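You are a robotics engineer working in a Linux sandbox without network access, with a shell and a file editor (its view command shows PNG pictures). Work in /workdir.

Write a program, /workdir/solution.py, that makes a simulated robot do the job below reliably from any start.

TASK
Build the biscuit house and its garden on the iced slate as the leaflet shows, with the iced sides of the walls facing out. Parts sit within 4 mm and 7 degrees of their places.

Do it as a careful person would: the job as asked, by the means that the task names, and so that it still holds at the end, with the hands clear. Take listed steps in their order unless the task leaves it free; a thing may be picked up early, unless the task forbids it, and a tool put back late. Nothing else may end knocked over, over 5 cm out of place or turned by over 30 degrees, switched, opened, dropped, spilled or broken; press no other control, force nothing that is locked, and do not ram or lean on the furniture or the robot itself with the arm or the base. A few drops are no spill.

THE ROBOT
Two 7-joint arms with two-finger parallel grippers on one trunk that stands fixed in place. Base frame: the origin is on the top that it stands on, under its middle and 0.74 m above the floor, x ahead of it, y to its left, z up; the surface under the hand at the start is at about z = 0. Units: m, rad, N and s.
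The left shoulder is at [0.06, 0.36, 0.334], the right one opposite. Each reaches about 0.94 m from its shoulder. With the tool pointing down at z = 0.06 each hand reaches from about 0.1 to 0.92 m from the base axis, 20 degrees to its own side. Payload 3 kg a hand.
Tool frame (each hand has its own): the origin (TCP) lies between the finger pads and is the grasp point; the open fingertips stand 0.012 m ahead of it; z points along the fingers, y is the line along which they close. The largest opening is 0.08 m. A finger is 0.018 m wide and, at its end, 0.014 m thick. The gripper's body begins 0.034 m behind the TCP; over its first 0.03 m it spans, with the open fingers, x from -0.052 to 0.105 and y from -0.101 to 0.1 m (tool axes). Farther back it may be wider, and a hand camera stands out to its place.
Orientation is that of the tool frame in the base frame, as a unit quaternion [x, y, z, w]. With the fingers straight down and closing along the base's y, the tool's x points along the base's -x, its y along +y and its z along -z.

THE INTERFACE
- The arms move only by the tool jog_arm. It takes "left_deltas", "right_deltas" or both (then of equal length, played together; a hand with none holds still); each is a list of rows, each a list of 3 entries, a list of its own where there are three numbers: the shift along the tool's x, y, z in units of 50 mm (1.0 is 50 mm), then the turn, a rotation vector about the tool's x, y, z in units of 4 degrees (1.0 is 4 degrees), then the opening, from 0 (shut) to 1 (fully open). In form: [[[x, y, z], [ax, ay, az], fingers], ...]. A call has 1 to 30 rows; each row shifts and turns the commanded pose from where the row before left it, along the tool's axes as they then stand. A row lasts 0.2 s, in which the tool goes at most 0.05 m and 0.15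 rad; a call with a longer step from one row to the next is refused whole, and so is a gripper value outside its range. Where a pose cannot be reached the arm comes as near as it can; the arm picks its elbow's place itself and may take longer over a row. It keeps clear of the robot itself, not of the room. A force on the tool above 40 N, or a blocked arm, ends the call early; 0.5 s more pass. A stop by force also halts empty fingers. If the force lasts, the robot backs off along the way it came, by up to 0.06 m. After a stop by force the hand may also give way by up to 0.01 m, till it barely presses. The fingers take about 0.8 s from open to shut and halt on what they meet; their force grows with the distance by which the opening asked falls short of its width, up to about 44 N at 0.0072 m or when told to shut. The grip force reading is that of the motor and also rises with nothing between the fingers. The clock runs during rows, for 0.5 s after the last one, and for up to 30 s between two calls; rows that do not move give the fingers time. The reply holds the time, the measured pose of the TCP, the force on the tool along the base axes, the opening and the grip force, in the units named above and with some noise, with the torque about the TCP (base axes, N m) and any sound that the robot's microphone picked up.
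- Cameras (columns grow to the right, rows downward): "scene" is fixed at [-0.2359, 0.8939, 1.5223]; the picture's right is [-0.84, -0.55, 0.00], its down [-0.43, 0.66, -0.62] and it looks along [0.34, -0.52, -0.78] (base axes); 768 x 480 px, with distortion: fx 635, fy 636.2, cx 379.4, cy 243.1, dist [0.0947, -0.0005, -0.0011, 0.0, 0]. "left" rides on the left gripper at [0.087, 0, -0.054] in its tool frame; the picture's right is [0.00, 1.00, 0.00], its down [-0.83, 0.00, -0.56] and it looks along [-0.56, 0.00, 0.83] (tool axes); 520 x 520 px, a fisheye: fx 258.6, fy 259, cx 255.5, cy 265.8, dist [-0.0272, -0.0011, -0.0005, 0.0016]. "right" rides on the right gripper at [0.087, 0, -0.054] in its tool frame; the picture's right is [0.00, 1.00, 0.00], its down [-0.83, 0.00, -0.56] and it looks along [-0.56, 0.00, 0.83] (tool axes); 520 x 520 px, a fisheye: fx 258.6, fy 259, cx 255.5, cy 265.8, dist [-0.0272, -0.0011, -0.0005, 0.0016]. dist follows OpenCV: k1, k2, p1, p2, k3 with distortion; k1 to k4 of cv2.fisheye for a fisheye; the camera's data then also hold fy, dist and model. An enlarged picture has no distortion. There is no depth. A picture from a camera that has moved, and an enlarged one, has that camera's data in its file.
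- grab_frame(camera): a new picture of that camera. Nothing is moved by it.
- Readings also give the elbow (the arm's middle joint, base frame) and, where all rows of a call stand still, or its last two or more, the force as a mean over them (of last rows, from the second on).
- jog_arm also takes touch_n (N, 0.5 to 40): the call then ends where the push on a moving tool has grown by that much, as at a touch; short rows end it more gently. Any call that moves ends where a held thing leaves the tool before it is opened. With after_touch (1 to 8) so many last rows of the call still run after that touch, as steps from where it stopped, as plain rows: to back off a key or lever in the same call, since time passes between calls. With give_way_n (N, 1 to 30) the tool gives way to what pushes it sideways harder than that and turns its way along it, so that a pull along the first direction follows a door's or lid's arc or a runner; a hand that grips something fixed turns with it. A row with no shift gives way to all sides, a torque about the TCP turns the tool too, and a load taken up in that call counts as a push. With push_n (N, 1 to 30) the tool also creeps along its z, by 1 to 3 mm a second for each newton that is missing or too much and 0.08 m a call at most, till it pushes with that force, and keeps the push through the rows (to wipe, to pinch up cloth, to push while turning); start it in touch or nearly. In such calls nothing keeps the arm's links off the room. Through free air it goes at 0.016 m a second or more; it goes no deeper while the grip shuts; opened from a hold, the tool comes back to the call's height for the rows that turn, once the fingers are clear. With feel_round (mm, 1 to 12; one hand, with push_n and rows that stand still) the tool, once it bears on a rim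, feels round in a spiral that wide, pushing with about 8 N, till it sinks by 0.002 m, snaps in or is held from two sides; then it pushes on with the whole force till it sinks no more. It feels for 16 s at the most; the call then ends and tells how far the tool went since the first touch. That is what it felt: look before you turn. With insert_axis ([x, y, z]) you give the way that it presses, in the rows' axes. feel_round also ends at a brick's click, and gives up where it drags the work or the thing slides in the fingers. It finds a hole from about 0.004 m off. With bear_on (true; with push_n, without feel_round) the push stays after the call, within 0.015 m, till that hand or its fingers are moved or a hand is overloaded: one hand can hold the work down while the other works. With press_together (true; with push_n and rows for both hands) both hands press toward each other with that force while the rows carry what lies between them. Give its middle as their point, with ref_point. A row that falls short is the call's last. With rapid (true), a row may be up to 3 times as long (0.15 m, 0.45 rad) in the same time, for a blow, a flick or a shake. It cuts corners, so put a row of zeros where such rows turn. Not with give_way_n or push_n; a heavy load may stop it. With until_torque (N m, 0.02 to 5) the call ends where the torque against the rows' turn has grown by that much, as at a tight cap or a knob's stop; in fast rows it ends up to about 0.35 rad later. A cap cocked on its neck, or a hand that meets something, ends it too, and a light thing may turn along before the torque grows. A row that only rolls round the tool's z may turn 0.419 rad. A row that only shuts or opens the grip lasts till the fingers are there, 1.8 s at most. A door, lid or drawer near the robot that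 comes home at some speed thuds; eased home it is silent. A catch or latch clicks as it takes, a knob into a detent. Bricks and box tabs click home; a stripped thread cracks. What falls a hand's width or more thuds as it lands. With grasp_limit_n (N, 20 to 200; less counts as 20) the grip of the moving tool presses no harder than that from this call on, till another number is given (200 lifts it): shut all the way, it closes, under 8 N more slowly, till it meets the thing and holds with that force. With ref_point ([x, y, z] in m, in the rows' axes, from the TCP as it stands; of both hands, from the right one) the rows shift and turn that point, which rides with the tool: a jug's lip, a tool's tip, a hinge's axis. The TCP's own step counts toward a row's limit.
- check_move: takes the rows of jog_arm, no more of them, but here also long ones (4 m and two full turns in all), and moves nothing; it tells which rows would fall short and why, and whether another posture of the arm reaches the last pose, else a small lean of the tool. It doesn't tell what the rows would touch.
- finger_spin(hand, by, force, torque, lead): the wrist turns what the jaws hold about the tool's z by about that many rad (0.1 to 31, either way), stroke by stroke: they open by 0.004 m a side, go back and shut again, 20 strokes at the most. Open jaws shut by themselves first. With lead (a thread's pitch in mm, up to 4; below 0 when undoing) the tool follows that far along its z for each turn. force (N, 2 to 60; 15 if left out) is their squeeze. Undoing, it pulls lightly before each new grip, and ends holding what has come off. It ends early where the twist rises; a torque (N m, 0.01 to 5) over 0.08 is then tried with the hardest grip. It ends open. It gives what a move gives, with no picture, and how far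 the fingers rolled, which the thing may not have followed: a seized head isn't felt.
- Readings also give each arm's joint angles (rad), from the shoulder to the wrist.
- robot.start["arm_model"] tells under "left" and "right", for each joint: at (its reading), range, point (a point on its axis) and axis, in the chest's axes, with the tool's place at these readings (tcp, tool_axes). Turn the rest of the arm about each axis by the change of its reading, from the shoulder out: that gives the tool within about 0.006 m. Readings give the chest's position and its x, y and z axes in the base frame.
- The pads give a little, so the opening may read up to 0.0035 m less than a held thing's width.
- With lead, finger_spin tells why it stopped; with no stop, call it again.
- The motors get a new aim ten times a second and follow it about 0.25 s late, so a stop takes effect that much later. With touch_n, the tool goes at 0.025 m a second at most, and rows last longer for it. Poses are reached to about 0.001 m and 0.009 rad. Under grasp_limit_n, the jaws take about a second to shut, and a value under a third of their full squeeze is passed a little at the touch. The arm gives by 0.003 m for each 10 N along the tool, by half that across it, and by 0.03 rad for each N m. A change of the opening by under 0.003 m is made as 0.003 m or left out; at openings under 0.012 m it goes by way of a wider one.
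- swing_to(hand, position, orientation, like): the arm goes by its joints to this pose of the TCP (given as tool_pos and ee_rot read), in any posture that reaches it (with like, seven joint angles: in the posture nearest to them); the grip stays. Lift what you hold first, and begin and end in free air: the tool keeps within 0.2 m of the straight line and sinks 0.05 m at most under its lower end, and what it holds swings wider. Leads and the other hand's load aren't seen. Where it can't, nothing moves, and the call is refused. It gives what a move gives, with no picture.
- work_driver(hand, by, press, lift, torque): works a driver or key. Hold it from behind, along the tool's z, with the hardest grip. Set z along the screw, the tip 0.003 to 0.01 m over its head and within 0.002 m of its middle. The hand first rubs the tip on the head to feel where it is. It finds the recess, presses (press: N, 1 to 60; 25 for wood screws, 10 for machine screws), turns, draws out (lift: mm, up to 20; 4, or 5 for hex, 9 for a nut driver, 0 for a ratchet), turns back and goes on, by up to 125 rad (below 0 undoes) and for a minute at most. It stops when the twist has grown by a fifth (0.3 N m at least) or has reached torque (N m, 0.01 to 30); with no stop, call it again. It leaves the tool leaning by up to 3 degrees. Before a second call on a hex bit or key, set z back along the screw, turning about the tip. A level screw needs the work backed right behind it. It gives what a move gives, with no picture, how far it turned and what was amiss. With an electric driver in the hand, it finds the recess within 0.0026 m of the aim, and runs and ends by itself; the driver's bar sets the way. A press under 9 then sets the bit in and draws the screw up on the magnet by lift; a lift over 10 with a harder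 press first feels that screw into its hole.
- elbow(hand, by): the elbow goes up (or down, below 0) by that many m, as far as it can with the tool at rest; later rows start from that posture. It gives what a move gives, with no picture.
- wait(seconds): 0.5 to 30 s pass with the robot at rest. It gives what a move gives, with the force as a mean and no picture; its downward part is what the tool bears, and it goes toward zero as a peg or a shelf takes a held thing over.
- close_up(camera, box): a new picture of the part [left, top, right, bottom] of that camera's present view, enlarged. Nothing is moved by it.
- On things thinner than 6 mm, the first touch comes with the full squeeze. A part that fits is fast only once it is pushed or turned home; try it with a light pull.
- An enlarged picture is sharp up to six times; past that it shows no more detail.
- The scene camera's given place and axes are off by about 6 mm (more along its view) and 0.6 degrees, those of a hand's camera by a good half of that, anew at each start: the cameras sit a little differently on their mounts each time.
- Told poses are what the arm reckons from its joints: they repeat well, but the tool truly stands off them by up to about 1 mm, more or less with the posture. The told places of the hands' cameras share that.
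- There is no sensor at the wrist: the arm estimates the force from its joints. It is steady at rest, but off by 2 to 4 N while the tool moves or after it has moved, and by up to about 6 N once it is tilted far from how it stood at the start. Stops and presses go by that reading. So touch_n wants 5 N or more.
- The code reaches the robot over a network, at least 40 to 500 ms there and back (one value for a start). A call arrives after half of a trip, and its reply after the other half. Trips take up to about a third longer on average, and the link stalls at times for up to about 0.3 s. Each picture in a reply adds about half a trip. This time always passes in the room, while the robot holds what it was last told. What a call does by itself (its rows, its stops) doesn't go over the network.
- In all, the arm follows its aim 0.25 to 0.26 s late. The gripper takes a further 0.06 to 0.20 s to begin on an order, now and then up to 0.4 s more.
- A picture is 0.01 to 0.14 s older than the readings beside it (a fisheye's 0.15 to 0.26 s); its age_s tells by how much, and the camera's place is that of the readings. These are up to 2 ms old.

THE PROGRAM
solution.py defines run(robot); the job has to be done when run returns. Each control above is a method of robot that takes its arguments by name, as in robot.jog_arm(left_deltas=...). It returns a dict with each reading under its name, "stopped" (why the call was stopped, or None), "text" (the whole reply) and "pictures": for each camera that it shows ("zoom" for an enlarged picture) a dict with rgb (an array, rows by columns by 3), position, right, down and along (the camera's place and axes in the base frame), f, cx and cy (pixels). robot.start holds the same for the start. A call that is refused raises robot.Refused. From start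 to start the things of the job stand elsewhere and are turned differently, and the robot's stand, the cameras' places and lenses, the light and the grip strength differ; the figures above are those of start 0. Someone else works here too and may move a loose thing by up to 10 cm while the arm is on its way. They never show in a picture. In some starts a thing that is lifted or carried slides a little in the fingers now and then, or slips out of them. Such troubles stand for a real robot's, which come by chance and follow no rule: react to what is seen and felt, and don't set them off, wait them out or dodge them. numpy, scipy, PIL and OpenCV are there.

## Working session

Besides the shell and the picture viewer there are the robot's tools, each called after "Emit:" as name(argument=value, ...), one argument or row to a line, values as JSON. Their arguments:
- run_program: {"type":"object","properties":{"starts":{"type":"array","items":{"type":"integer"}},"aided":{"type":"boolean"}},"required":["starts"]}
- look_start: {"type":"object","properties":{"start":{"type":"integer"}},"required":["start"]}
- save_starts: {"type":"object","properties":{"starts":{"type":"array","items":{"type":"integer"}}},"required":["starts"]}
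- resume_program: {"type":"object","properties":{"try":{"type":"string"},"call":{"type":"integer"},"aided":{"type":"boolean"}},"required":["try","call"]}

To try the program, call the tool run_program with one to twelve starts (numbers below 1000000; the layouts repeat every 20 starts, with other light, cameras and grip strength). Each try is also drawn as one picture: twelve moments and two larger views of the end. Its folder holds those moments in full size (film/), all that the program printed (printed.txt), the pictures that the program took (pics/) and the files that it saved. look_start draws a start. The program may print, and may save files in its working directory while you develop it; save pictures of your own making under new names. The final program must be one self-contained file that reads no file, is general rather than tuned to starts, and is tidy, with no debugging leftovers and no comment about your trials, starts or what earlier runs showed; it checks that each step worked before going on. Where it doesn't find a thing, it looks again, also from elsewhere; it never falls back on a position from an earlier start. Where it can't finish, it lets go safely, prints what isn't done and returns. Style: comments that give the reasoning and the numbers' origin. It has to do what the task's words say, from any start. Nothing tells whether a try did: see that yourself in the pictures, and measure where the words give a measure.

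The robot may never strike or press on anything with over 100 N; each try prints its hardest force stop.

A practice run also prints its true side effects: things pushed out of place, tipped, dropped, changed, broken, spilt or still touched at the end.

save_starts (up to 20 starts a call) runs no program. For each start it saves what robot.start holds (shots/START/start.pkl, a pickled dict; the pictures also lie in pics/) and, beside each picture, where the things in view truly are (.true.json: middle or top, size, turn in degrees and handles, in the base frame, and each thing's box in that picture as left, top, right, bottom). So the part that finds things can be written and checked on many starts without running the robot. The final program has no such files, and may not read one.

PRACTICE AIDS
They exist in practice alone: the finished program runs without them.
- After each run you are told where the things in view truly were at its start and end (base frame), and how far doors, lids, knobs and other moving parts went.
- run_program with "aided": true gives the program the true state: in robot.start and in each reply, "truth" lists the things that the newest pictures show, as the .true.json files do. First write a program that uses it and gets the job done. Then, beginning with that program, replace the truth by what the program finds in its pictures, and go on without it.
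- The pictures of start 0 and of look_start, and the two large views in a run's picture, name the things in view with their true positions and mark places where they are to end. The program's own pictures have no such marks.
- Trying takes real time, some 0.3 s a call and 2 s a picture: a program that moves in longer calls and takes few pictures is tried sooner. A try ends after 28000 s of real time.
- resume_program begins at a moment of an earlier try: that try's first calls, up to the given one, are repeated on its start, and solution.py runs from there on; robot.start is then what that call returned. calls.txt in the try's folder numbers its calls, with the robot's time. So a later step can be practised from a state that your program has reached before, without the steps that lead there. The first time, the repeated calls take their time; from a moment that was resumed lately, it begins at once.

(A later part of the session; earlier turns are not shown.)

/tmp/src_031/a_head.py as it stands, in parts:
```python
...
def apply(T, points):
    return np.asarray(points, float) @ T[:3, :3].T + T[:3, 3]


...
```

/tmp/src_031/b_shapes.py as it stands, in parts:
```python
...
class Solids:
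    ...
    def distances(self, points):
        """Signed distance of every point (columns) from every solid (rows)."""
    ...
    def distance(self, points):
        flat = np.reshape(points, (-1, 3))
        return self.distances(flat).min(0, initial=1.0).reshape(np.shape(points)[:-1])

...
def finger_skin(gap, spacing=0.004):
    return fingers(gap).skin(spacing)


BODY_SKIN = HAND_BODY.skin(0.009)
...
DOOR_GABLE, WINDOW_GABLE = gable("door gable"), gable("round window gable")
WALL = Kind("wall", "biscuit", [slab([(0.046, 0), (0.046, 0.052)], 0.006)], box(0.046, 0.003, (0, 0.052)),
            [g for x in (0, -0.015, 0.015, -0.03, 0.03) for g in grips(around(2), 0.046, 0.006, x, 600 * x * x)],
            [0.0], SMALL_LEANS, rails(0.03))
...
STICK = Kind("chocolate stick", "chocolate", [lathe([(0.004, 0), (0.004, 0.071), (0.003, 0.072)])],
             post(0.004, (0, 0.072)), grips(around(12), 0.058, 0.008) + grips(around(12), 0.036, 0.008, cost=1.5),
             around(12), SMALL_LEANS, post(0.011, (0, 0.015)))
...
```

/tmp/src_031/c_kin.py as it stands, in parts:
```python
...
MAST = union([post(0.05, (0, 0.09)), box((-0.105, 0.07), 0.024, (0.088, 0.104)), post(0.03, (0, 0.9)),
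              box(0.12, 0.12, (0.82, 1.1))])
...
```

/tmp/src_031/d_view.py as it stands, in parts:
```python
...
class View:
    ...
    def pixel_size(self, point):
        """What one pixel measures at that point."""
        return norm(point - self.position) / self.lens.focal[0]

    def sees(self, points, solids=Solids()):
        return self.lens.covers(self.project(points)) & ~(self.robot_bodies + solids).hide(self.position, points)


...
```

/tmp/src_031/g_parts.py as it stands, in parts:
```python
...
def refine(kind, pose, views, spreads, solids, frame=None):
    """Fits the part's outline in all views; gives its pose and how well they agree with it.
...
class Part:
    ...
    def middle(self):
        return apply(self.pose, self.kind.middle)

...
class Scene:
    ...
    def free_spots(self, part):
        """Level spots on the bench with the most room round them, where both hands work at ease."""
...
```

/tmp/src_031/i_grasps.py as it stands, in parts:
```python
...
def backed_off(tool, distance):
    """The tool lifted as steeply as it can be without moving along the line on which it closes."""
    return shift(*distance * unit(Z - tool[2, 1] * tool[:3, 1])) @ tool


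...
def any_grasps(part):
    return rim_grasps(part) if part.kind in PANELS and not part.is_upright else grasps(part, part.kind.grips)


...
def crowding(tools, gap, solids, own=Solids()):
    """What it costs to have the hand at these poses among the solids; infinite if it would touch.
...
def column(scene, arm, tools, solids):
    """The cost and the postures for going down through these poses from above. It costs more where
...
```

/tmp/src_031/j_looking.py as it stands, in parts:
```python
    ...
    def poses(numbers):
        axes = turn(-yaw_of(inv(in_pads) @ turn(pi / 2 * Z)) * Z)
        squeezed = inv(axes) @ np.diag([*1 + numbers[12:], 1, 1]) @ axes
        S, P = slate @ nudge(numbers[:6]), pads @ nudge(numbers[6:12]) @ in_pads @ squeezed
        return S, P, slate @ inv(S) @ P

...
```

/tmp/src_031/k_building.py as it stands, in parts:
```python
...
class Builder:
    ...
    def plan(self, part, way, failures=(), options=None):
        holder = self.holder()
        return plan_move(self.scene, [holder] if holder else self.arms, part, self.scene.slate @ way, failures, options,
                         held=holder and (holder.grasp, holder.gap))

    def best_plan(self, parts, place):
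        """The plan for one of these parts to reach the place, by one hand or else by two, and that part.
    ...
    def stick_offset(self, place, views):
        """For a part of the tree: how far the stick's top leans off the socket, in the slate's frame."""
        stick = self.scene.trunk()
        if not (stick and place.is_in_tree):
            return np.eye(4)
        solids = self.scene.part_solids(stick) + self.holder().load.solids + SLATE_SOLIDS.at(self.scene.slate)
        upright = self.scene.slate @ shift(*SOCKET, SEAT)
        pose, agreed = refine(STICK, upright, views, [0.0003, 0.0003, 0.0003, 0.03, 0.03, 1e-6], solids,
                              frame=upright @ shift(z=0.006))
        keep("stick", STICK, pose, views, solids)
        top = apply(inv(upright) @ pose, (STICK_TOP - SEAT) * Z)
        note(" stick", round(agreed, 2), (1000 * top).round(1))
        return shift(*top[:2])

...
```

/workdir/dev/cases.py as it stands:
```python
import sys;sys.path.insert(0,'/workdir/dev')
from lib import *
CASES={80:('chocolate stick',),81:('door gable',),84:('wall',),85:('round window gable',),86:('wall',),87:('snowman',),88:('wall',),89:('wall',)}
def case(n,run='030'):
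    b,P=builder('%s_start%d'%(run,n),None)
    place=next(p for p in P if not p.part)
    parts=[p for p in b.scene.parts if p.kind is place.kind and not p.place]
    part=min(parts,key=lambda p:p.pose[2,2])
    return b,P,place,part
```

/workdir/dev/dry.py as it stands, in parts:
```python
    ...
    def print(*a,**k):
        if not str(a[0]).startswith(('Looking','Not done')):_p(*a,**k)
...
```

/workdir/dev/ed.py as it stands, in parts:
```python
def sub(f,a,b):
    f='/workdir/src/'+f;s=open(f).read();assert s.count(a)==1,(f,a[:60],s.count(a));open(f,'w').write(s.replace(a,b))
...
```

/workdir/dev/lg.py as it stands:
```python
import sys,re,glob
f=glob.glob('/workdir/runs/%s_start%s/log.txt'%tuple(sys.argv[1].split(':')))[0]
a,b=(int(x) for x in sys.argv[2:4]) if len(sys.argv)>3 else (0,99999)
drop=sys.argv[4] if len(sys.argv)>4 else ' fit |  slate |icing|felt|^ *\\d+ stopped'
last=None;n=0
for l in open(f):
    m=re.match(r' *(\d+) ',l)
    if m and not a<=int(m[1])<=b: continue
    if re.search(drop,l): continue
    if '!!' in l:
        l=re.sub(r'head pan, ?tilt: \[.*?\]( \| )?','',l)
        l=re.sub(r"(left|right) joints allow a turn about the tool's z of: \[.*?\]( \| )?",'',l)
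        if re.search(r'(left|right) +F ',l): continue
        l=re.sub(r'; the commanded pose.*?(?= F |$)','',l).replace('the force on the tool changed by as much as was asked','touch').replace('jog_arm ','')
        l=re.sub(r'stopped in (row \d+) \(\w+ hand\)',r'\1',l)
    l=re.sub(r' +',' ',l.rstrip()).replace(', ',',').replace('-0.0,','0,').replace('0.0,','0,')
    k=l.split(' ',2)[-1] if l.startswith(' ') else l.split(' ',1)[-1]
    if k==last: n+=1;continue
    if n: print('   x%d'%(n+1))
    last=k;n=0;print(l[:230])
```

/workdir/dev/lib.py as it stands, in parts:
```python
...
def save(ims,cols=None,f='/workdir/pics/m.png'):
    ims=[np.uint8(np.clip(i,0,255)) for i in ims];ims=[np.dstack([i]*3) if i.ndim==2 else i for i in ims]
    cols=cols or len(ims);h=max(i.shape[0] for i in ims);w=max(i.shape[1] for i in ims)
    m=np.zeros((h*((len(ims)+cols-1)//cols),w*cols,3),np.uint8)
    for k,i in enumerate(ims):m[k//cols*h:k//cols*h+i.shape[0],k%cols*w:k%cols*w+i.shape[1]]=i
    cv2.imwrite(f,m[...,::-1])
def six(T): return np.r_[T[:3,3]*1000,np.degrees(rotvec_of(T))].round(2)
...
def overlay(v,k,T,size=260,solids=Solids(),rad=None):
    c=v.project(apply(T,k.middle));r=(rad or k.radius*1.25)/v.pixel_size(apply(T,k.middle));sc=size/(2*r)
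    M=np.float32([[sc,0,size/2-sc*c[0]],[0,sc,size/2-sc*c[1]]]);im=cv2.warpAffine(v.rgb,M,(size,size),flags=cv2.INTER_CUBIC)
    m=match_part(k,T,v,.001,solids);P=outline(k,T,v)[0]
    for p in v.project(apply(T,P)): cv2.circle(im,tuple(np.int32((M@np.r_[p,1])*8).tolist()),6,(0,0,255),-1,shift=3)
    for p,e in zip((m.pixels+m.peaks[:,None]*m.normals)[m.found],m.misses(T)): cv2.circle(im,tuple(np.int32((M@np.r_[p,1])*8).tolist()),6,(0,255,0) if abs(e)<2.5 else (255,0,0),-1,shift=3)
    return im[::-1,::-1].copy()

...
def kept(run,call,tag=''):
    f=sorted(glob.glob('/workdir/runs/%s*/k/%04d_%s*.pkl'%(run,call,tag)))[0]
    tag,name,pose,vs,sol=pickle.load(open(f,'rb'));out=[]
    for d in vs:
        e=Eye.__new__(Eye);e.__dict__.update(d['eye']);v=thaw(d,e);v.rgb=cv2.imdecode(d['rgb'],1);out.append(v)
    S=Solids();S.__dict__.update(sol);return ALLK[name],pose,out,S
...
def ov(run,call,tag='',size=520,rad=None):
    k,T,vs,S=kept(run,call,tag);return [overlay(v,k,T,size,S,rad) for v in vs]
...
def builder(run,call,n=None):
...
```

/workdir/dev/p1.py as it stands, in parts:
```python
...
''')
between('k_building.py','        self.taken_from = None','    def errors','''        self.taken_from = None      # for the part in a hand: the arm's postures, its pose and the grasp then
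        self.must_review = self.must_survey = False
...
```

```bash
cd /workdir && python - <<'E'
import sys;sys.path.insert(0,'dev')
from ed import *
sub('k_building.py','''        pose, agreed = refine(STICK, upright, views, [0.0003, 0.0003, 0.0003, 0.03, 0.03, 1e-6], solids,''',
'''        # Its height is left free: in a single view, an error in that would pass for a lean.
        pose, agreed = refine(STICK, upright, views, [0.0003, 0.0003, 0.003, 0.012, 0.012, 1e-6], solids,''')
E
D=' fit |  slate |icing|felt|^ *\d+ stopped|exact|pinch|watcher'; python dev/lg.py 031:105 345 372 "$D"; echo; python dev/lg.py 031:105 815 840 "$D"; echo;  python dev/lg.py 031:107 775 787 "$D"; echo; python dev/lg.py 031:107 1005 1027 "$D"; echo;  python dev/lg.py 031:114 660 682 "$D"; echo; python dev/lg.py 031:117 125 142 "$D"
```

```text
 347 confirm wafer roll 0.78 0.97 [-0.4 -1.1 0.2 0.0 0.0 0.1]
 357 grip 0.0138 0.014 [0.2 0.6 0.3 0.0 0.1 0.0]
 365 held [(213,0.91),(96,0.64),(129,0.29)] [-0.6,0.1,1.0,0,-0.1,0.2,1.6,0.9,0.4,-0.1,-10.6,-0.6,0,-0.0]
 365 held [(213,0.91),(96,0.88),(129,0.86)] [-0.6,0,1.0,0,-0.1,0.2,0.5,1.0,-1.1,-0.2,1.6,-0.5,0,-0.0]
 369 held [(131,0.89),(98,0.94),(97,0.9)] [-0.1,-0.2,0.3,0.1,0.1,0.3,-0.1,0.3,0.6,0,-2.4,-0.1,0,0.0]
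 372 held [(121,0.83),(98,0.99),(96,0.91)] [-0.1,-0.2,0.5,0,0,0.3,0.2,0,0.2,0,-1.6,0,0,0.0]
 372 TROUBLE the wafer roll has shifted in the fingers

 816 loose 0.68 0.68 [-0.1 1.1 -1.2 0.9 -0.0 0.3]
 816 remeasure round window gable 0.68 [0.2 0.6 -0.7 0.2 -0.3 0.4]
 816 JUDGE round window gable [0.2 0.6 -0.7 0.2 -0.3 0.4] [0.0008 0.0097] True
 816 loose 0.57 0.65 [0.5 1.0 -1.3 1.2 -0.2 -0.1]
 816 remeasure door gable 0.57 [-0.0 0.4 -0.7 0.4 0.1 -0.2]
 816 JUDGE door gable [-0.0 0.4 -0.7 0.4 0.1 -0.2] [0.0007 0.0081] True
 816 loose 0.79 0.79 [0.4 -1.1 0.1 0.0 -0.1 0.0]
 816 remeasure roof 0.79 [0.4 -1.1 0.1 0.0 -0.1 0.0]
 816 JUDGE roof [0.4 -1.1 0.1 0.0 -0.1 0.0] [0.0012 0.0015] True
 816 remeasure roof 0.85 [0.6 -1.2 -0.3 -0.1 0.4 0.0]
 816 JUDGE roof [-0.6 1.2 -0.3 0.6 0.1 -180.0] [0.0014 0.007 ] True
 816 remeasure wafer roll 0.95 [0.3 0.1 -0.6 -0.4 0.1 -0.0]
 816 JUDGE wafer roll [0.3 0.1 -0.6 -0.4 0.1 -0.0] [0.0007 0.0074] True
 816 remeasure meringue tip 0.92 [-0.3 -0.2 -0.4 -0.2 -0.3 -0.1]
 816 JUDGE meringue tip [-0.3 -0.2 -0.4 -0.2 -0.3 -0.1] [0.0006 0.0057] True
 816 remeasure fence 0.83 [0.4 -0.1 -1.4 -0.4 0.1 -0.3]
 816 JUDGE fence [0.4 -0.1 -1.4 -0.4 0.1 -0.3] [0.0014 0.0086] True
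 816 == FILL fence clock 1467.9 real 1878
 816 PLAN fence left 0.67 [-0.0 -1.2 29.4 -116.4 -116.4 -20.5]
 819 confirm fence 0.8 0.99 [0.3 -0.3 -0.4 -1.1 0.1 0.6]
 822 grip 0.0483 0.05 [0.3 -0.2 -0.5 -0.2 -0.1 -0.1]
 830 held [(281,0.82),(66,0.98),(36,0.75)] [0.2,0.7,-0.7,-0.1,0,0.1,1.1,0.4,-0.5,-1.2,-1.3,-1.7,0,-0.0]
 834 held [(143,0.99),(67,0.88),(38,0.79)] [0.4,0.3,-1.1,0,0,0.2,-0.5,0.1,0,0,-0.4,0.1,0,-0.0]
 834 held [(143,0.99),(68,0.87),(38,0.76)] [0.4,0.2,-1.2,0,-0.1,0.2,-0.6,0.3,0.1,0.4,-0.3,0.5,0,-0.0]
 839 held [(119,0.82),(37,0.84),(3,0.25)] [0.3,0.1,-0.4,-0.1,-0.1,-0.1,0.3,0.1,0,0,0.5,-0.1,0,-0.0]
 839 held [(103,0.85),(37,0.81),(3,0.25)] [-0.2,-0.4,-0.1,0,0,0.2,-0.2,0.4,0.3,0.2,2.8,0.1,0,0.0]
 839 held [(119,0.82),(62,0.74),(31,0.84)] [0.3,0.2,-0.4,-0.1,-0.1,-0.1,-2.6,0.5,-0.6,-0.3,4.0,0.8,0,-0.0]
 839 seated fence [-0.5 -2.9 8.0 -13.9 0.5 0.0]
 840 TROUBLE the fence has shifted in the fingers

 778 confirm small star 0.76 1.0 [1.2 0.9 0.1 -0.1 0.0 -0.2]
 784 grip 0.0 0.032869999999999996 [-0.1 -0.5 0.8 0.1 -0.1 0.3]
 787 TROUBLE the fingers did not get hold of the small star

1008 grip 0.0476 0.05 [-0.3 -0.1 -0.4 -0.1 -0.2 -0.2]
1015 held [(262,1.0),(67,0.91),(41,0.8)] [1.3,0.2,-0.6,0,0,0,0.7,0,0,0.3,-1.1,0.3,0,-0.0]
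1019 held [(144,0.97),(61,0.82),(38,0.82)] [2.6,-0.4,0.1,0,-0.1,0,0.3,0,0.3,0.1,-0.2,-0.2,0,-0.0]
1019 held [(144,0.97),(60,0.77),(38,0.82)] [2.8,-0.4,0,0,-0.1,0,0.3,0.3,0.4,0,-0.6,-0.4,0,-0.0]
1026 held [(128,0.97),(36,0.83),(2,0.0)] [2.8,-0.7,0.7,-0.1,-0.1,0,-0.6,0.1,0,0,-0.4,0,0,-0.0]
1026 held [(128,0.97),(35,1.0),(4,0.0)] [2.8,-0.7,0.7,-0.1,-0.1,0,-2.7,0.3,1.0,0.1,-2.2,0.2,0,0.0]
1026 held [(128,0.96),(63,0.52),(29,0.9)] [2.8,-0.7,0.7,-0.1,-0.1,0,-0.3,0.1,1.1,0.6,3.2,0.2,0,0.0]
1026 seated fence [0.1 -1.7 9.0 -15.0 0.9 0.6]
1027 TROUBLE the fence has shifted in the fingers

 669 held [(292,0.96),(58,0.98),(0,0.0)] [-0.7,-1.1,-0.1,0,0,0.1,0.4,0.4,-0.3,0.1,-0.4,-0.3,-0.1,1.0]
 669 held [(296,0.96),(54,0.98),(0,0.0)] [-0.7,-1.1,-0.1,0,0,0.1,4.4,0.2,-1.6,0,-1.7,-0.5,2.5,3.2]
 673 held [(170,0.99),(61,0.95),(49,0.94)] [-0.8,-0.7,0,0,0,0.1,0,0.2,-0.1,0,1.0,-0.3,-0.2,0.5]
 673 stick 0.9 [-2.1 -0.9 71.8]
 681 held [(130,0.98),(41,0.68),(41,0.54)] [-0.4,-1.0,0.4,0,0,0,-0.4,-0.1,-0.1,0,-0.6,0.5,0.6,1.1]
 681 held [(130,0.98),(58,0.93),(43,0.84)] [-0.7,-1.0,0.4,-0.1,0,0.1,1.6,-0.7,1.1,0.4,-8.9,-6.3,0.1,1.1]
 681 seated medium star [1.0 -0.7 0.7 9.1 -2.4 5.8]
 682 TROUBLE the medium star has shifted in the fingers

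 126 == FILL round window gable clock 218.5 real 357
 126 == FILL door gable clock 218.5 real 360
 126 PLAN door gable right 0.55 [0.0 0.0 81.5 -180.0 0.0 0.0]
 132 confirm door gable 0.72 0.9 [0.0 1.1 0.1 1.4 0.2 -0.4]
 138 grip 0.006 0.006 [-0.2 -0.4 0.5 0.1 -0.2 0.0]
 140 SLIP at jog_arm right [346.3 301.4 239.3 -126.7 127.6 0.2] other [-19.7 986.4 456.5 -134.0 117.7 3.0] clock 243.5
 140 TROUBLE the door gable slipped out of the fingers
 141 !! swing_to right heard: thud | stopped (right hand): the held thing left the tool F [0.4,-0.1,0.0] gap 0.0
 142 TROUBLE the right arm was stopped on its way
```

```bash
cd /workdir && python dev/lg.py 031:107 735 787 'xxx' | grep -i "small\|pinch\|!!"; python dev/lg.py 031:107 788 860 'xxx' | grep -i "small"; python dev/lg.py 031:117 143 330 ' fit |  slate |felt|^ *\d+ stopped|exact|pinch|watcher|held|fallen' | head -30; ls runs/031_start117/k | tail -5; python - <<'E'
import sys;sys.path.insert(0,'/workdir/dev')
from lib import *
k,T,vs,S=kept('031_start117',328,'survey');b,P=builder('031_start117',None)
p=[p for p in b.scene.parts if p.kind is WINDOW_GABLE][0];print(six(p.pose))
vs=sorted((v for v in vs if v.sees(p.middle[None])[0]),key=lambda v:v.pixel_size(p.middle))[:3]
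save([overlay(v,p.kind,p.pose,460,rad=.15) for v in vs]+ov('031_start107',778,'confirm',460,.06),2)
E
```

```text
 738 fit small star 0.67 [ 0.2635 -0.2293 0.0093] True
 745 pinch 0 0.0381 19.7
 770 == FILL small star clock 1315.7 real 1591
 770 PLAN small star left 1.41 [0.0 0.0 14.0 155.9 90.0 -0.0]
 778 confirm small star 0.76 1.0 [1.2 0.9 0.1 -0.1 0.0 -0.2]
 784 pinch 0 0.0 7.1
 787 TROUBLE the fingers did not get hold of the small star
 838 fallen small star 0.86 [ 0.324 -0.288 0.018] [-0.09 0.13 0.99]
 838 fallen small star 0.86 [ 0.324 -0.289 0.019] [-0. -0.21 0.98]
 838 fallen small star 0.86 [ 0.324 -0.288 0.017] [ 0.13 0.01 -0.99]
 838 fit small star 0.67 [ 0.3247 -0.2883 0.0197] True
 838 fit small star 0.67 [ 0.3245 -0.2883 0.0089] False
 838 fit small star 0.66 [ 0.3244 -0.2881 0.0087] False
 838 fit small star 0.66 [ 0.3244 -0.2884 0.0087] False
 838 == FILL small star clock 1422.3 real 1703
 838 PLAN small star left 1.5 [-0.0 0.0 14.0 0.0 180.0 -0.0]
 845 confirm small star 0.76 1.0 [-1.2 -0.1 0.1 -0.0 -0.0 -0.2]
 193 icing wall [[0.178,0.0],[0,0.0]] [2.9 0. ]
 193 icing wall [[0.204,0.0],[0,0.0]] [2.6 0. ]
 200 icing door gable [[0,0.0],[0,0.0]] [0. 0.]
 200 icing door gable [[0,0.0],[0.03,0.096]] [0. 5.]
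 200 == FILL door gable clock 350.0 real 511
 200 PLAN door gable right 0.66 [-0.0 -0.0 81.5 -0.0 180.0 0.0]
 206 confirm door gable 0.79 1.0 [0.0 -0.5 0.4 0.0 -0.4 -0.0]
 211 grip 0.0058 0.006 [0.3 -0.0 0.2 0.3 0.2 0.4]
 231 seated door gable [0.1 -0.2 0.6 -0.1 0.0 -0.1]
 236 remeasure door gable 0.92 [0.1 -0.3 -0.8 0.0 -0.0 -0.4]
 236 JUDGE door gable [0.1 -0.3 -0.8 0.0 -0.0 -0.4] [0.0009 0.0073] True
 236 == FILL round window gable clock 409.4 real 597
 236 PLAN round window gable left 3.98 [-42.2 12.0 27.5 89.2 -13.7 13.7]
 244 confirm round window gable 0.67 0.93 [-0.2 -6.2 -0.5 -4.1 0.1 -1.4]
 244 == FILL round window gable clock 431.3 real 620
 244 STAGE large star right 3.35 [0.23 0.18 0.01] [0.9 1.5 16.9 76.4 -132.3 20.5]
 251 confirm large star 0.83 1.0 [0.3 -0.3 0.4 0.3 -0.2 0.2]
 255 grip 0.0478 0.049305 [0.8 -0.0 0.3 0.5 -0.0 -0.0]
 257 SET DOWN large star
 268 == FILL round window gable clock 496.8 real 700
 268 TROUBLE no grasp suits the round window gable
 289 remeasure door gable 0.94 [0.2 -0.2 -1.1 0.1 -0.0 -0.4]
 289 JUDGE door gable [0.2 -0.2 -1.1 0.1 -0.0 -0.4] [0.0012 0.0068] True
 321 icing wall [[0.179,0.001],[0,0.0]] [3.7 0. ]
 321 icing wall [[0.286,0.001],[0,0.0]] [1.6 0. ]
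 328 icing door gable [[0,0.0],[0,0.0]] [ 0. -0.1]
 328 == FILL round window gable clock 602.7 real 819
 328 TROUBLE no grasp suits the round window gable
 329 CAP
 329 END real 831 cpu 116 MB 472
0251_confirm_largestar.pkl
0268_state.pkl
0289_remeasure-42_doorgable.pkl
0321_survey_wall.pkl
0328_state.pklTraceback (most recent call last):
  File "<stdin>", line 3, in <module>
  File "/workdir/dev/lib.py", line 86, in kept
    f=sorted(glob.glob('/workdir/runs/%s*/k/%04d_%s*.pkl'%(run,call,tag)))[0]
      ~~~~~~~~~~~~~~~~~~~~~~~~~~~~~~~~~~~~~~~~~~~~~~~~~~~~~~~~~~~~~~~~~~~~^^^
IndexError: list index out of range
```

View /workdir/pics/m.png

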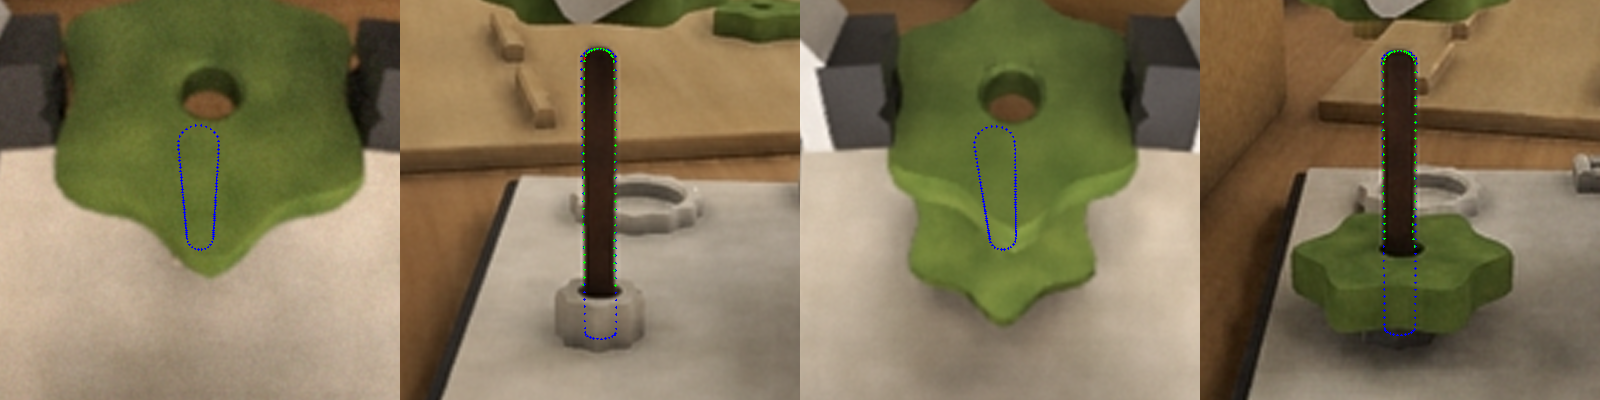

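```bash
cd /workdir && python - <<'E'
import sys;sys.path.insert(0,'/workdir/dev')
from cases import *
ims=[]
for run,n in(('031',117),('030',84),('030',89),('030',87)):
    b,P,place,p=case(n,run);print(n,p.kind.name,six(p.pose))
    c=int(sorted(glob.glob('runs/%s_start%d/k/*survey*'%(run,n)))[-1].split('/')[-1][:4])
    k,T,vs,S=kept('%s_start%d'%(run,n),c,'survey')
    vs=sorted((v for v in vs if v.sees(p.middle[None])[0]),key=lambda v:v.pixel_size(p.middle))[:2]
    ims+=[overlay(v,p.kind,p.pose,400,rad=.14) for v in vs]
save(ims,4)
E
```

```text
117 round window gable [ 340.46 -117.96   21.    101.43   10.69    8.87]
84 wall [ 364.75   22.37   43.19  -34.77 -101.99 -114.4 ]
89 wall [394.17 175.22  17.09 -80.89  63.69 -84.91]
87 snowman [ 434.86 -109.37   18.49 -128.73  -27.24 -100.19]
```

View /workdir/pics/m.png

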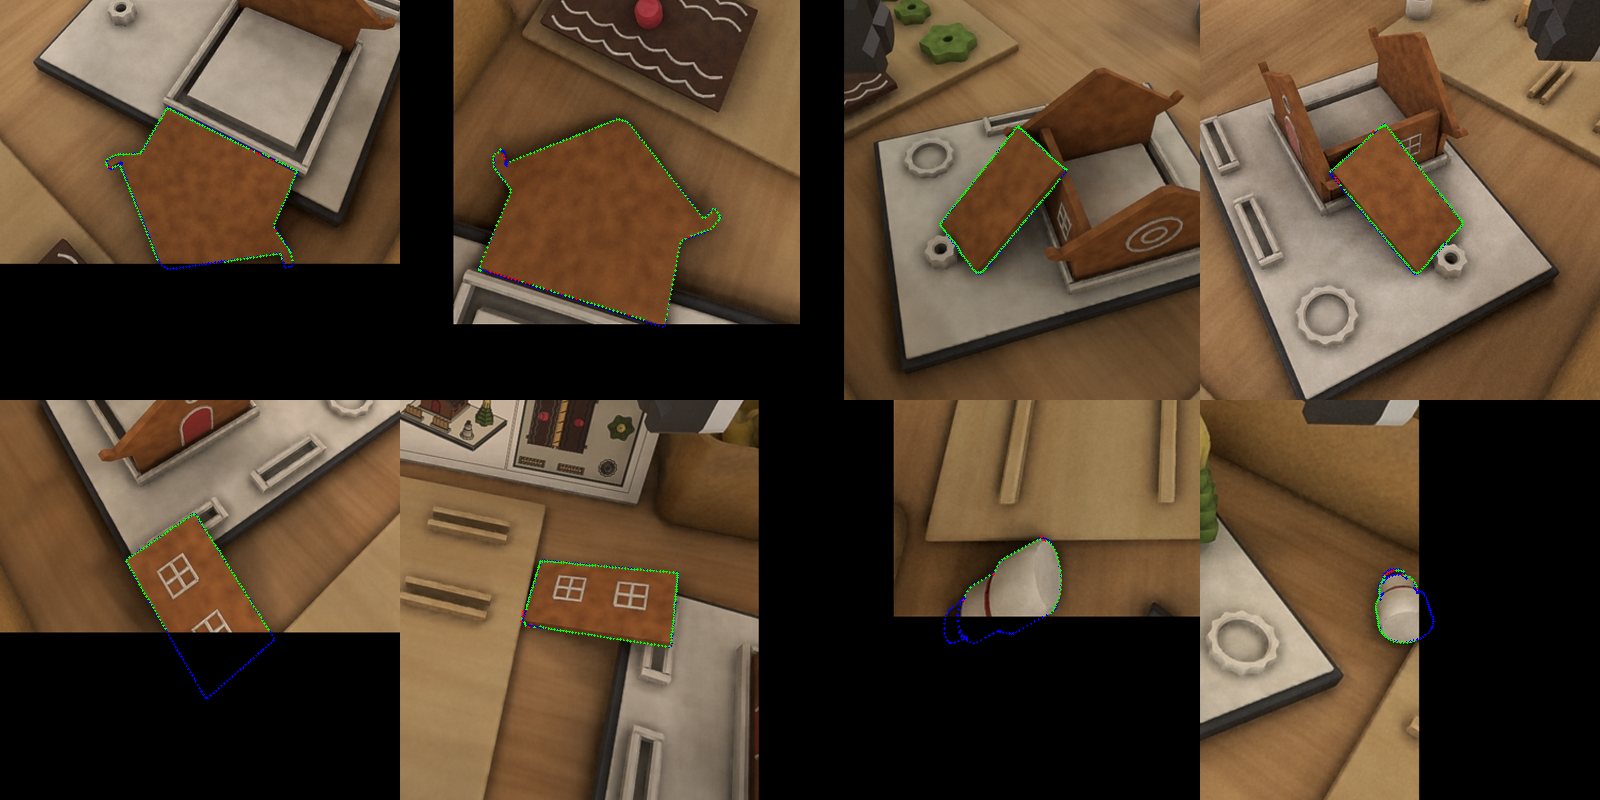

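```bash
cd /workdir && export OMP_NUM_THREADS=1 && cat > /tmp/f.py <<'E'
import sys;sys.path.insert(0,'/workdir/dev')
from cases import *
for run,n in(('031',117),('030',84),('030',89),('030',87)):
    b,P,place,part=case(n,run);sc=b.scene;kind=part.kind
    solids = sc.solids(without=part) + sc.columns
    G=list(any_grasps(part));fin=[];body=[]
    for g,w,c in G:
        T=part.pose@g;fin.append(solids.distance(apply(T,finger_skin(round(w+.006,3)))).min());body.append((solids+part.solids).distance(apply(T,BODY_SKIN)).min())
    fin=np.array(fin);body=np.array(body);ok=(fin>.001)&(body>.003)
    print(n,len(G),(fin>.001).sum(),(body>.003).sum(),ok.sum(),'spots',np.round(sc.free_spots(part)[:4],2).tolist())
    opts=sorted([G[i] for i in np.where(ok)[0]],key=lambda o:o[2])
    for g,w,c in opts[:4]:
        T=part.pose@g;print('  ',six(g).round(0),round(w,3),round(c,2),round(crowding([T],w+.006,solids,part.solids),2),[round(column(sc,a,[backed_off(T,.06),T],sc.solids()+MAST)[0],1) for a in b.arms])
E
python /tmp/f.py
```

```text
117 696 0 215 0 spots []
84 1224 570 670 312 spots []
   [-22.   8.  26.  90.  -0.  -0.] 0.052 0.28 0.0 [np.float64(0.2), np.float64(0.2)]
   [ 8.  8. 26. 90. -0. -0.] 0.052 0.28 0.0 [np.float64(0.1), np.float64(0.1)]
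   [-8.  8. 26. 90. -0. -0.] 0.052 0.28 0.0 [np.float64(0.1), np.float64(0.1)]
   [   8.    8.   26.   -0.  127. -127.] 0.052 0.28 0.64 [np.float64(0.1), np.float64(0.1)]
89 1440 534 511 177 spots []
   [-22.  -8.  26.   0. 127. 127.] 0.052 0.07 0.33 [np.float64(0.2), np.float64(0.3)]
   [-22.  -8.  26. -90.   0.   0.] 0.052 0.07 0.25 [np.float64(0.2), np.float64(0.2)]
   [  8.  -8.  26.   0. 127. 127.] 0.052 0.07 0.43 [np.float64(0.2), np.float64(0.3)]
   [  8.  -8.  26. -90.   0.   0.] 0.052 0.07 0.43 [np.float64(0.2), np.float64(0.2)]
87 152 0 2 0 spots [[0.27, -0.32, 0.01], [0.27, -0.22, 0.01], [0.27, 0.28, 0.01], [0.45, 0.16, 0.0]]
```

```bash
cd /workdir && export OMP_NUM_THREADS=1 && cat > /tmp/f.py <<'E'
import sys;sys.path.insert(0,'/workdir/dev')
from cases import *
import lib,collections
cnt=collections.Counter()
def cheapest(choices):
    heap, order = [(0.0, 0, choices)], itertools.count(1)
    while heap:
        cost, _, choice = heapq.heappop(heap)
        if isinstance(choice, Plan):
            choice.cost = cost;cnt['plan']+=1
            return choice
        cnt[choice.__qualname__.replace('.<locals>','')]+=1
        for extra, further in choice:
            if np.isfinite(extra):
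                heapq.heappush(heap, (cost + extra, next(order), further))
lib.cheapest=cheapest
for run,n in(('030',84),('030',89)):
    b,P,place,part=case(n,run);cnt.clear();print(n,P.index(place),[(p.kind.name,six(p.pose).round(0)) for p in b.scene.parts if p.kind is WALL]);plan=b.best_plan([part],place)[0];print(plan and plan.cost,dict(cnt))
E
python /tmp/f.py
```

```text
84 3 [('wall', array([336.,  73.,  16.,  -6.,  -4.,  67.])), ('wall', array([ 365.,   22.,   43.,  -35., -102., -114.]))]
None {'plan_move.<genexpr>': 1, 'plan_move.room_to_put': 140, 'plan_move.postures': 60, 'plan': 58, 'plan_handover.<genexpr>': 1, 'plan_handover.room_to_take': 528, 'plan_handover.partners': 40}
89 3 [('wall', array([301.,  36.,  16.,   0.,   0., -95.])), ('wall', array([394., 175.,  17., -81.,  64., -85.]))]
None {'plan_move.<genexpr>': 1, 'plan_move.room_to_put': 140, 'plan_move.postures': 48, 'plan': 48, 'plan_handover.<genexpr>': 1, 'plan_handover.room_to_take': 660}
```

```bash
cd /workdir && export OMP_NUM_THREADS=1 && cat > /tmp/f.py <<'E'
import sys;sys.path.insert(0,'/workdir/dev')
from cases import *
b,P,place,part=case(89);sc=b.scene
solids = sc.solids(without=part) + sc.columns
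print(apply(part.pose,np.array([[-.046,0,0],[.046,0,0],[.046,0,.052],[-.046,0,.052]])).round(3),[six(x).round(0) for x in sc.boards])
seen=0
for g,w,c in sorted(any_grasps(part),key=lambda o:o[2]):
    if abs(apply(g,-.06*Z)[0])>.04:
        T=part.pose@g;f=solids.distances(apply(T,finger_skin(round(w+.006,3)))).min(1);d=solids.distances(apply(T,BODY_SKIN)).min(1)
        print(six(g).round(0),round(c,2),'fin %.4f'%f.min(),solids.poses[f.argmin()][:3,3].round(3),'body %.4f'%d.min(),solids.poses[d.argmin()][:3,3].round(3));seen+=1
        if seen>24:break
E
python /tmp/f.py
```

```text
[[0.397 0.219 0.003]
 [0.391 0.132 0.031]
 [0.443 0.128 0.031]
 [0.449 0.215 0.003]] [array([359., 350.,   0.,   0.,   0.,   0.]), array([ 356., -232.,    0.,    0.,    0.,    2.])]
[  36.   -9.   26.    8. -124. -124.] 0.15 fin 0.0016 [0.402 0.134 0.019] body -0.0091 [ 0.629 -0.006  0.042]
[ 36.  -9.  26. -90.  -6.   6.] 0.15 fin 0.0016 [0.402 0.134 0.019] body -0.0091 [ 0.629 -0.006  0.042]
[-36.  -9.  26. -90.   6.  -6.] 0.26 fin -0.0008 [0.359 0.35  0.005] body 0.0132 [0.46  0.273 0.014]
[-36.  -9.  26.   8. 124. 124.] 0.26 fin -0.0008 [0.359 0.35  0.005] body 0.0002 [0.359 0.35  0.005]
[  37.  -10.   26.   16. -119. -119.] 0.26 fin 0.0027 [0.402 0.134 0.019] body -0.0093 [ 0.629 -0.006  0.042]
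[ 37. -10.  26. -89. -12.  12.] 0.26 fin 0.0027 [0.402 0.134 0.019] body -0.0093 [ 0.629 -0.006  0.042]
[-37. -10.  26. -89.  12. -12.] 0.51 fin -0.0010 [0.359 0.35  0.005] body 0.0058 [0.396 0.273 0.014]
[-37. -10.  26.  16. 119. 119.] 0.51 fin -0.0010 [0.359 0.35  0.005] body -0.0056 [ 0.    0.   -0.05]
[  38.  -11.   26.   30. -110. -110.] 0.56 fin 0.0023 [0.402 0.134 0.019] body -0.0092 [ 0.629 -0.006  0.042]
[  24.  -11.   26.   30. -110. -110.] 0.56 fin 0.0050 [0.402 0.134 0.019] body -0.0090 [ 0.629 -0.006  0.042]
[ 38. -11.  26. -88. -24.  24.] 0.56 fin 0.0023 [0.402 0.134 0.019] body -0.0092 [ 0.629 -0.006  0.042]
[ 24. -11.  26. -88. -24.  24.] 0.56 fin 0.0050 [0.402 0.134 0.019] body -0.0090 [ 0.629 -0.006  0.042]
[  36.   -6.   25.    8. -116. -131.] 0.65 fin -0.0040 [0.402 0.134 0.019] body -0.0040 [ 0.629 -0.006  0.042]
[ 36.  -6.  25. -83.  -6.   5.] 0.65 fin -0.0040 [0.402 0.134 0.019] body -0.0040 [ 0.629 -0.006  0.042]
[ 36.  -6.  27. -97.  -5.   6.] 0.66 fin 0.0020 [0.402 0.134 0.019] body -0.0138 [ 0.629 -0.006  0.042]
[  36.   -6.   27.    7. -131. -116.] 0.66 fin 0.0020 [0.402 0.134 0.019] body -0.0138 [ 0.629 -0.006  0.042]
[  36.  -12.   26.    8. -124. -124.] 0.66 fin 0.0040 [0.402 0.134 0.019] body -0.0092 [ 0.629 -0.006  0.042]
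[ 36. -12.  26. -90.  -6.   6.] 0.66 fin 0.0040 [0.402 0.134 0.019] body -0.0092 [ 0.629 -0.006  0.042]
[-36.  -6.  25. -83.   6.  -5.] 0.77 fin -0.0082 [ 0.    0.   -0.05] body 0.0070 [0.395 0.273 0.014]
[-36.  -6.  25.   8. 116. 131.] 0.77 fin -0.0082 [ 0.    0.   -0.05] body -0.0048 [0.359 0.35  0.005]
[  37.   -7.   25.   17. -112. -127.] 0.77 fin -0.0040 [0.402 0.134 0.019] body -0.0042 [ 0.629 -0.006  0.042]
[ 37.  -7.  25. -82. -12.  11.] 0.77 fin -0.0040 [0.402 0.134 0.019] body -0.0042 [ 0.629 -0.006  0.042]
[-36.  -6.  27. -97.   5.  -6.] 0.77 fin -0.0086 [ 0.    0.   -0.05] body 0.0068 [0.46  0.273 0.014]
[-36.  -6.  27.   7. 131. 116.] 0.77 fin -0.0086 [ 0.    0.   -0.05] body -0.0050 [0.359 0.35  0.005]
[ 37.  -7.  27. -96. -11.  13.] 0.77 fin 0.0031 [0.402 0.134 0.019] body -0.0144 [ 0.629 -0.006  0.042]
```

```bash
cd /workdir && export OMP_NUM_THREADS=1 && cat > /tmp/f.py <<'E'
import sys;sys.path.insert(0,'/workdir/dev')
from cases import *
b,P,place,part=case(87);sc=b.scene
solids = sc.solids(without=part) + sc.columns
print(part.middle,apply(part.pose,part.kind.mesh.points)[:,2].min(),part.pose[:3,:3],[six(x).round(0) for x in sc.boards],six(sc.slate))
for g,w,c in sorted(any_grasps(part),key=lambda o:o[2])[:60:5]:
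        T=part.pose@g;f=solids.distances(apply(T,finger_skin(round(w+.006,3)))).min(1);d=solids.distances(apply(T,BODY_SKIN)).min(1)
        print(six(T).round(0),round(c,2),'fin %.4f'%f.min(),solids.poses[f.argmin()][:3,3].round(3),'body %.4f'%d.min(),solids.poses[d.argmin()][:3,3].round(3))
E
python /tmp/f.py; sed -n '1,/^class Kind/p' src/b_shapes.py | grep -v "^$"
```

```text
[ 0.4561 -0.0999  0.0126] 0.0 [[ 0.2245  0.4051  0.8863]
 [ 0.0995 -0.9143  0.3927]
 [ 0.9694  0.     -0.2455]] [array([359., 350.,   0.,   0.,   0.,   0.]), array([ 359., -250.,    0.,    0.,    0.,    0.])] [317.71  52.01   0.     0.     0.   -27.99]
[466. -96.  15. 175.  37.  -6.] 0.0 fin -0.0036 [ 0.359 -0.25   0.005] body -0.0326 [ 0.629 -0.006  0.042]
[ 467.  -95.   16.   34. -162.    4.] 0.05 fin -0.0045 [ 0.359 -0.25   0.005] body -0.0252 [ 0.629 -0.006  0.042]
[ 466.  -97.   13. -150.  -20.    1.] 0.31 fin -0.0121 [ 0.    0.   -0.05] body -0.0355 [ 0.629 -0.006  0.042]
[465. -94.  13. -45. 166. -45.] 0.32 fin -0.0121 [ 0.    0.   -0.05] body -0.0084 [ 0.    0.   -0.05]
[ 467.  -98.   14.   27. -154.  -37.] 0.36 fin -0.0122 [ 0.    0.   -0.05] body -0.0333 [ 0.629 -0.006  0.042]
[ 468.  -98.   15.   29. -144.  -33.] 0.45 fin -0.0123 [ 0.    0.   -0.05] body -0.0410 [ 0.629 -0.006  0.042]
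[ 469.  -98.   15. -145.  -33.   53.] 0.58 fin -0.0124 [ 0.    0.   -0.05] body -0.0420 [ 0.629 -0.006  0.042]
[ 469.  -97.   15.   32. -125.  -25.] 0.75 fin -0.0124 [ 0.    0.   -0.05] body -0.0424 [ 0.629 -0.006  0.042]
[ 466.  -96.   20. -175.  -37.   -9.] 1.01 fin -0.0031 [ 0.359 -0.25   0.005] body -0.0120 [ 0.629 -0.006  0.042]
[ 467.  -95.   22.   32. -153.    7.] 1.13 fin -0.0016 [ 0.359 -0.25   0.005] body -0.0316 [ 0.629 -0.006  0.042]
[ 467. -100.   17.   22. -172.  -45.] 1.31 fin -0.0078 [ 0.    0.   -0.05] body -0.0178 [ 0.629 -0.006  0.042]
[464. -92.  18. 145.  39.   3.] 1.32 fin -0.0078 [ 0.    0.   -0.05] body -0.0397 [ 0.629 -0.006  0.042]
# ---------------------------------------------------------------- solids, for clearance and sight
class Solids:
    """Boxes and upright cylinders: a pose, half sizes and a flag for round ones each."""
    def __init__(self, poses=(), halves=(), rounds=()):
        self.poses = np.reshape(poses, (-1, 4, 4))
        self.halves = np.reshape(halves, (-1, 3))
        self.rounds = np.array(rounds, bool)
    def __add__(self, other):
        return Solids(np.r_[self.poses, other.poses], np.r_[self.halves, other.halves],
                      np.r_[self.rounds, other.rounds])
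    def at(self, T):
        return Solids(T @ self.poses, self.halves, self.rounds)
    def grown(self, by):
        return Solids(self.poses, self.halves + by, self.rounds)
    def only(self, keep):
        return Solids(self.poses[keep], self.halves[keep], self.rounds[keep])
    def near(self, point, reach):
        return self.only(self.distances(point[None])[:, 0] < reach)
    def beyond(self, point, reach):
        return self.only(self.distances(point[None])[:, 0] >= reach)
    def above(self, height):
        """The solids that reach higher than this."""
        return self.only(self.poses[:, 2, 3] + (np.abs(self.poses[:, 2, :3]) * self.halves).sum(1) > height)
    def _local(self, points):
        return (points - self.poses[:, None, :3, 3]) @ self.poses[:, :3, :3]
    def distances(self, points):
        """Signed distance of every point (columns) from every solid (rows)."""
        local = np.abs(self._local(points))
        local[self.rounds, :, 0] = np.hypot(local[self.rounds, :, 0], local[self.rounds, :, 1])
        local[self.rounds, :, 1] = 0
        over = local - self.halves[:, None]
        x, y, z = over[..., 0], over[..., 1], over[..., 2]
        out = np.sqrt(np.maximum(x, 0) ** 2 + np.maximum(y, 0) ** 2 + np.maximum(z, 0) ** 2)
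        return out + np.minimum(np.maximum(np.maximum(x, y), z), 0)
    def distance(self, points):
        flat = np.reshape(points, (-1, 3))
        return self.distances(flat).min(0, initial=1.0).reshape(np.shape(points)[:-1])
    def hide(self, eye, points, grow=0.001):
        """Which points are hidden from the eye (slab test; the last 2 mm of a ray don't count)."""
        start = self._local(eye[None])
        step = self._local(points - 0.002 * unit(points - eye)) - start + 1e-12
        half = self.halves[:, None] + grow
        a, b = (-half - start) / step, (half - start) / step
        enter, leave = np.minimum(a, b).max(2), np.maximum(a, b).min(2)
        return ((enter < leave) & (enter < 1) & (leave > 0)).any(0)
    def skin(self, spacing):
        """Points all over the solids' faces."""
        out = []
        for T, half, is_round in zip(self.poses, self.halves, self.rounds):
            axes = [np.linspace(-1, 1, int(2 * h / spacing) + 2) for h in half]
            grid = np.stack(np.meshgrid(*axes), -1).reshape(-1, 3)
            grid = grid[np.abs(grid).max(1) > 0.999]
            if is_round:
                grid[:, :2] /= np.maximum(norm(grid[:, :2], axis=1, keepdims=True), 1)
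            out.append(apply(T, grid * half))
        return np.concatenate(out)
def box(x, y, z, is_round=False):
    """A box from its ranges; a single number r stands for -r to r."""
    spans = np.array([(-s, s) if np.isscalar(s) else sorted(s) for s in (x, y, z)], float)
    return Solids([shift(*spans.mean(1))], [np.diff(spans)[:, 0] / 2], [is_round])
def post(radius, z):
    return box(radius, radius, z, True)
def union(solids):
    return sum(solids, Solids())
# The hand in its tool frame, measured on one hand with the other's camera. It lies within the
# robot's data (body from 0.034 behind the TCP, x -0.052 to 0.105, y +-0.101).
PALM = box(0.024, 0.101, (-0.034, -0.055)) + box(0.031, 0.102, (-0.055, -0.100))
HAND_BODY = union([
    PALM,
    box((-0.053, -0.024), 0.019, (-0.042, -0.084)),                             # box on its back
    box((0.074, 0.110), 0.016, (-0.046, -0.084)),                               # camera
    box((0.030, 0.075), 0.010, (-0.066, -0.100)),                               # camera stalk
    box(0.046, 0.095, (-0.100, -0.150))])                                       # flange
PAD_MIDDLE, PAD_END = 0.0035, 0.012     # the pads run from -0.005 to 0.012 along the tool
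MAX_GAP = 0.08
def fingers(gap):
    """Both fingers: a pad 16 mm thick, then a shank that slants outwards."""
    steps = [(0.009, 0.0, 0.016, (-0.005, PAD_END)), (0.010, 0.008, 0.022, (-0.014, -0.005)),
             (0.011, 0.011, 0.027, (-0.034, -0.014))]
    return union(box(x, (side * (gap / 2 + a), side * (gap / 2 + b)), z)
                 for side in (1, -1) for x, a, b, z in steps)
@functools.cache
def finger_skin(gap, spacing=0.004):
    return fingers(gap).skin(spacing)
BODY_SKIN = HAND_BODY.skin(0.009)
COARSE_BODY_SKIN = HAND_BODY.skin(0.035)
# ---------------------------------------------------------------- the parts
class Mesh:
    """Lofts (stacks of anticlockwise rings) with points along their edges, to predict outlines."""
    def __init__(self, lofts, spacing=0.002):
        self.faces = []
        for rings in map(np.array, lofts):
            self.faces += [rings[0][::-1], rings[-1]]
            for low, high in zip(rings, rings[1:]):
                self.faces += [np.array([low[i - 1], low[i], high[i], high[i - 1]])
                               for i in range(len(low))]
        edges = {}
        for face in self.faces:
            normal = unit(np.cross(face, np.roll(face, -1, 0)).sum(0))
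            for a, b in zip(face, np.roll(face, -1, 0)):
                edges.setdefault(tuple(sorted([tuple(a), tuple(b)])), []).append(normal)
        rows = []
        for (a, b), normals in edges.items():
            a, b = np.array(a), np.array(b)
            n = max(1, round(norm(b - a) / spacing))
            rows += [[a + (b - a) * (i + 0.5) / n, unit(b - a), *normals] for i in range(n)]
        self.points, self.tangents, self.normals_a, self.normals_b = np.swapaxes(rows, 0, 1)
def lathe(profile, section=(1.0,) * 24):
    """Rings for (radius, height) pairs; `section` scales the radius round the circle."""
    angles = np.arange(len(section)) * 2 * pi / len(section)
    ring = np.c_[np.cos(angles) * section, np.sin(angles) * section, 0 * angles]
    return [r * ring + z * Z for r, z in profile]
def slab(right_half, thickness):
    """An upright biscuit from the right half of its outline (x, z)."""
    outline = list(right_half) + [(-x, z) for x, z in reversed(right_half) if x > 0]
    return [[(x, y, z) for x, z in outline] for y in (thickness / 2, -thickness / 2)]
class Kind:
```

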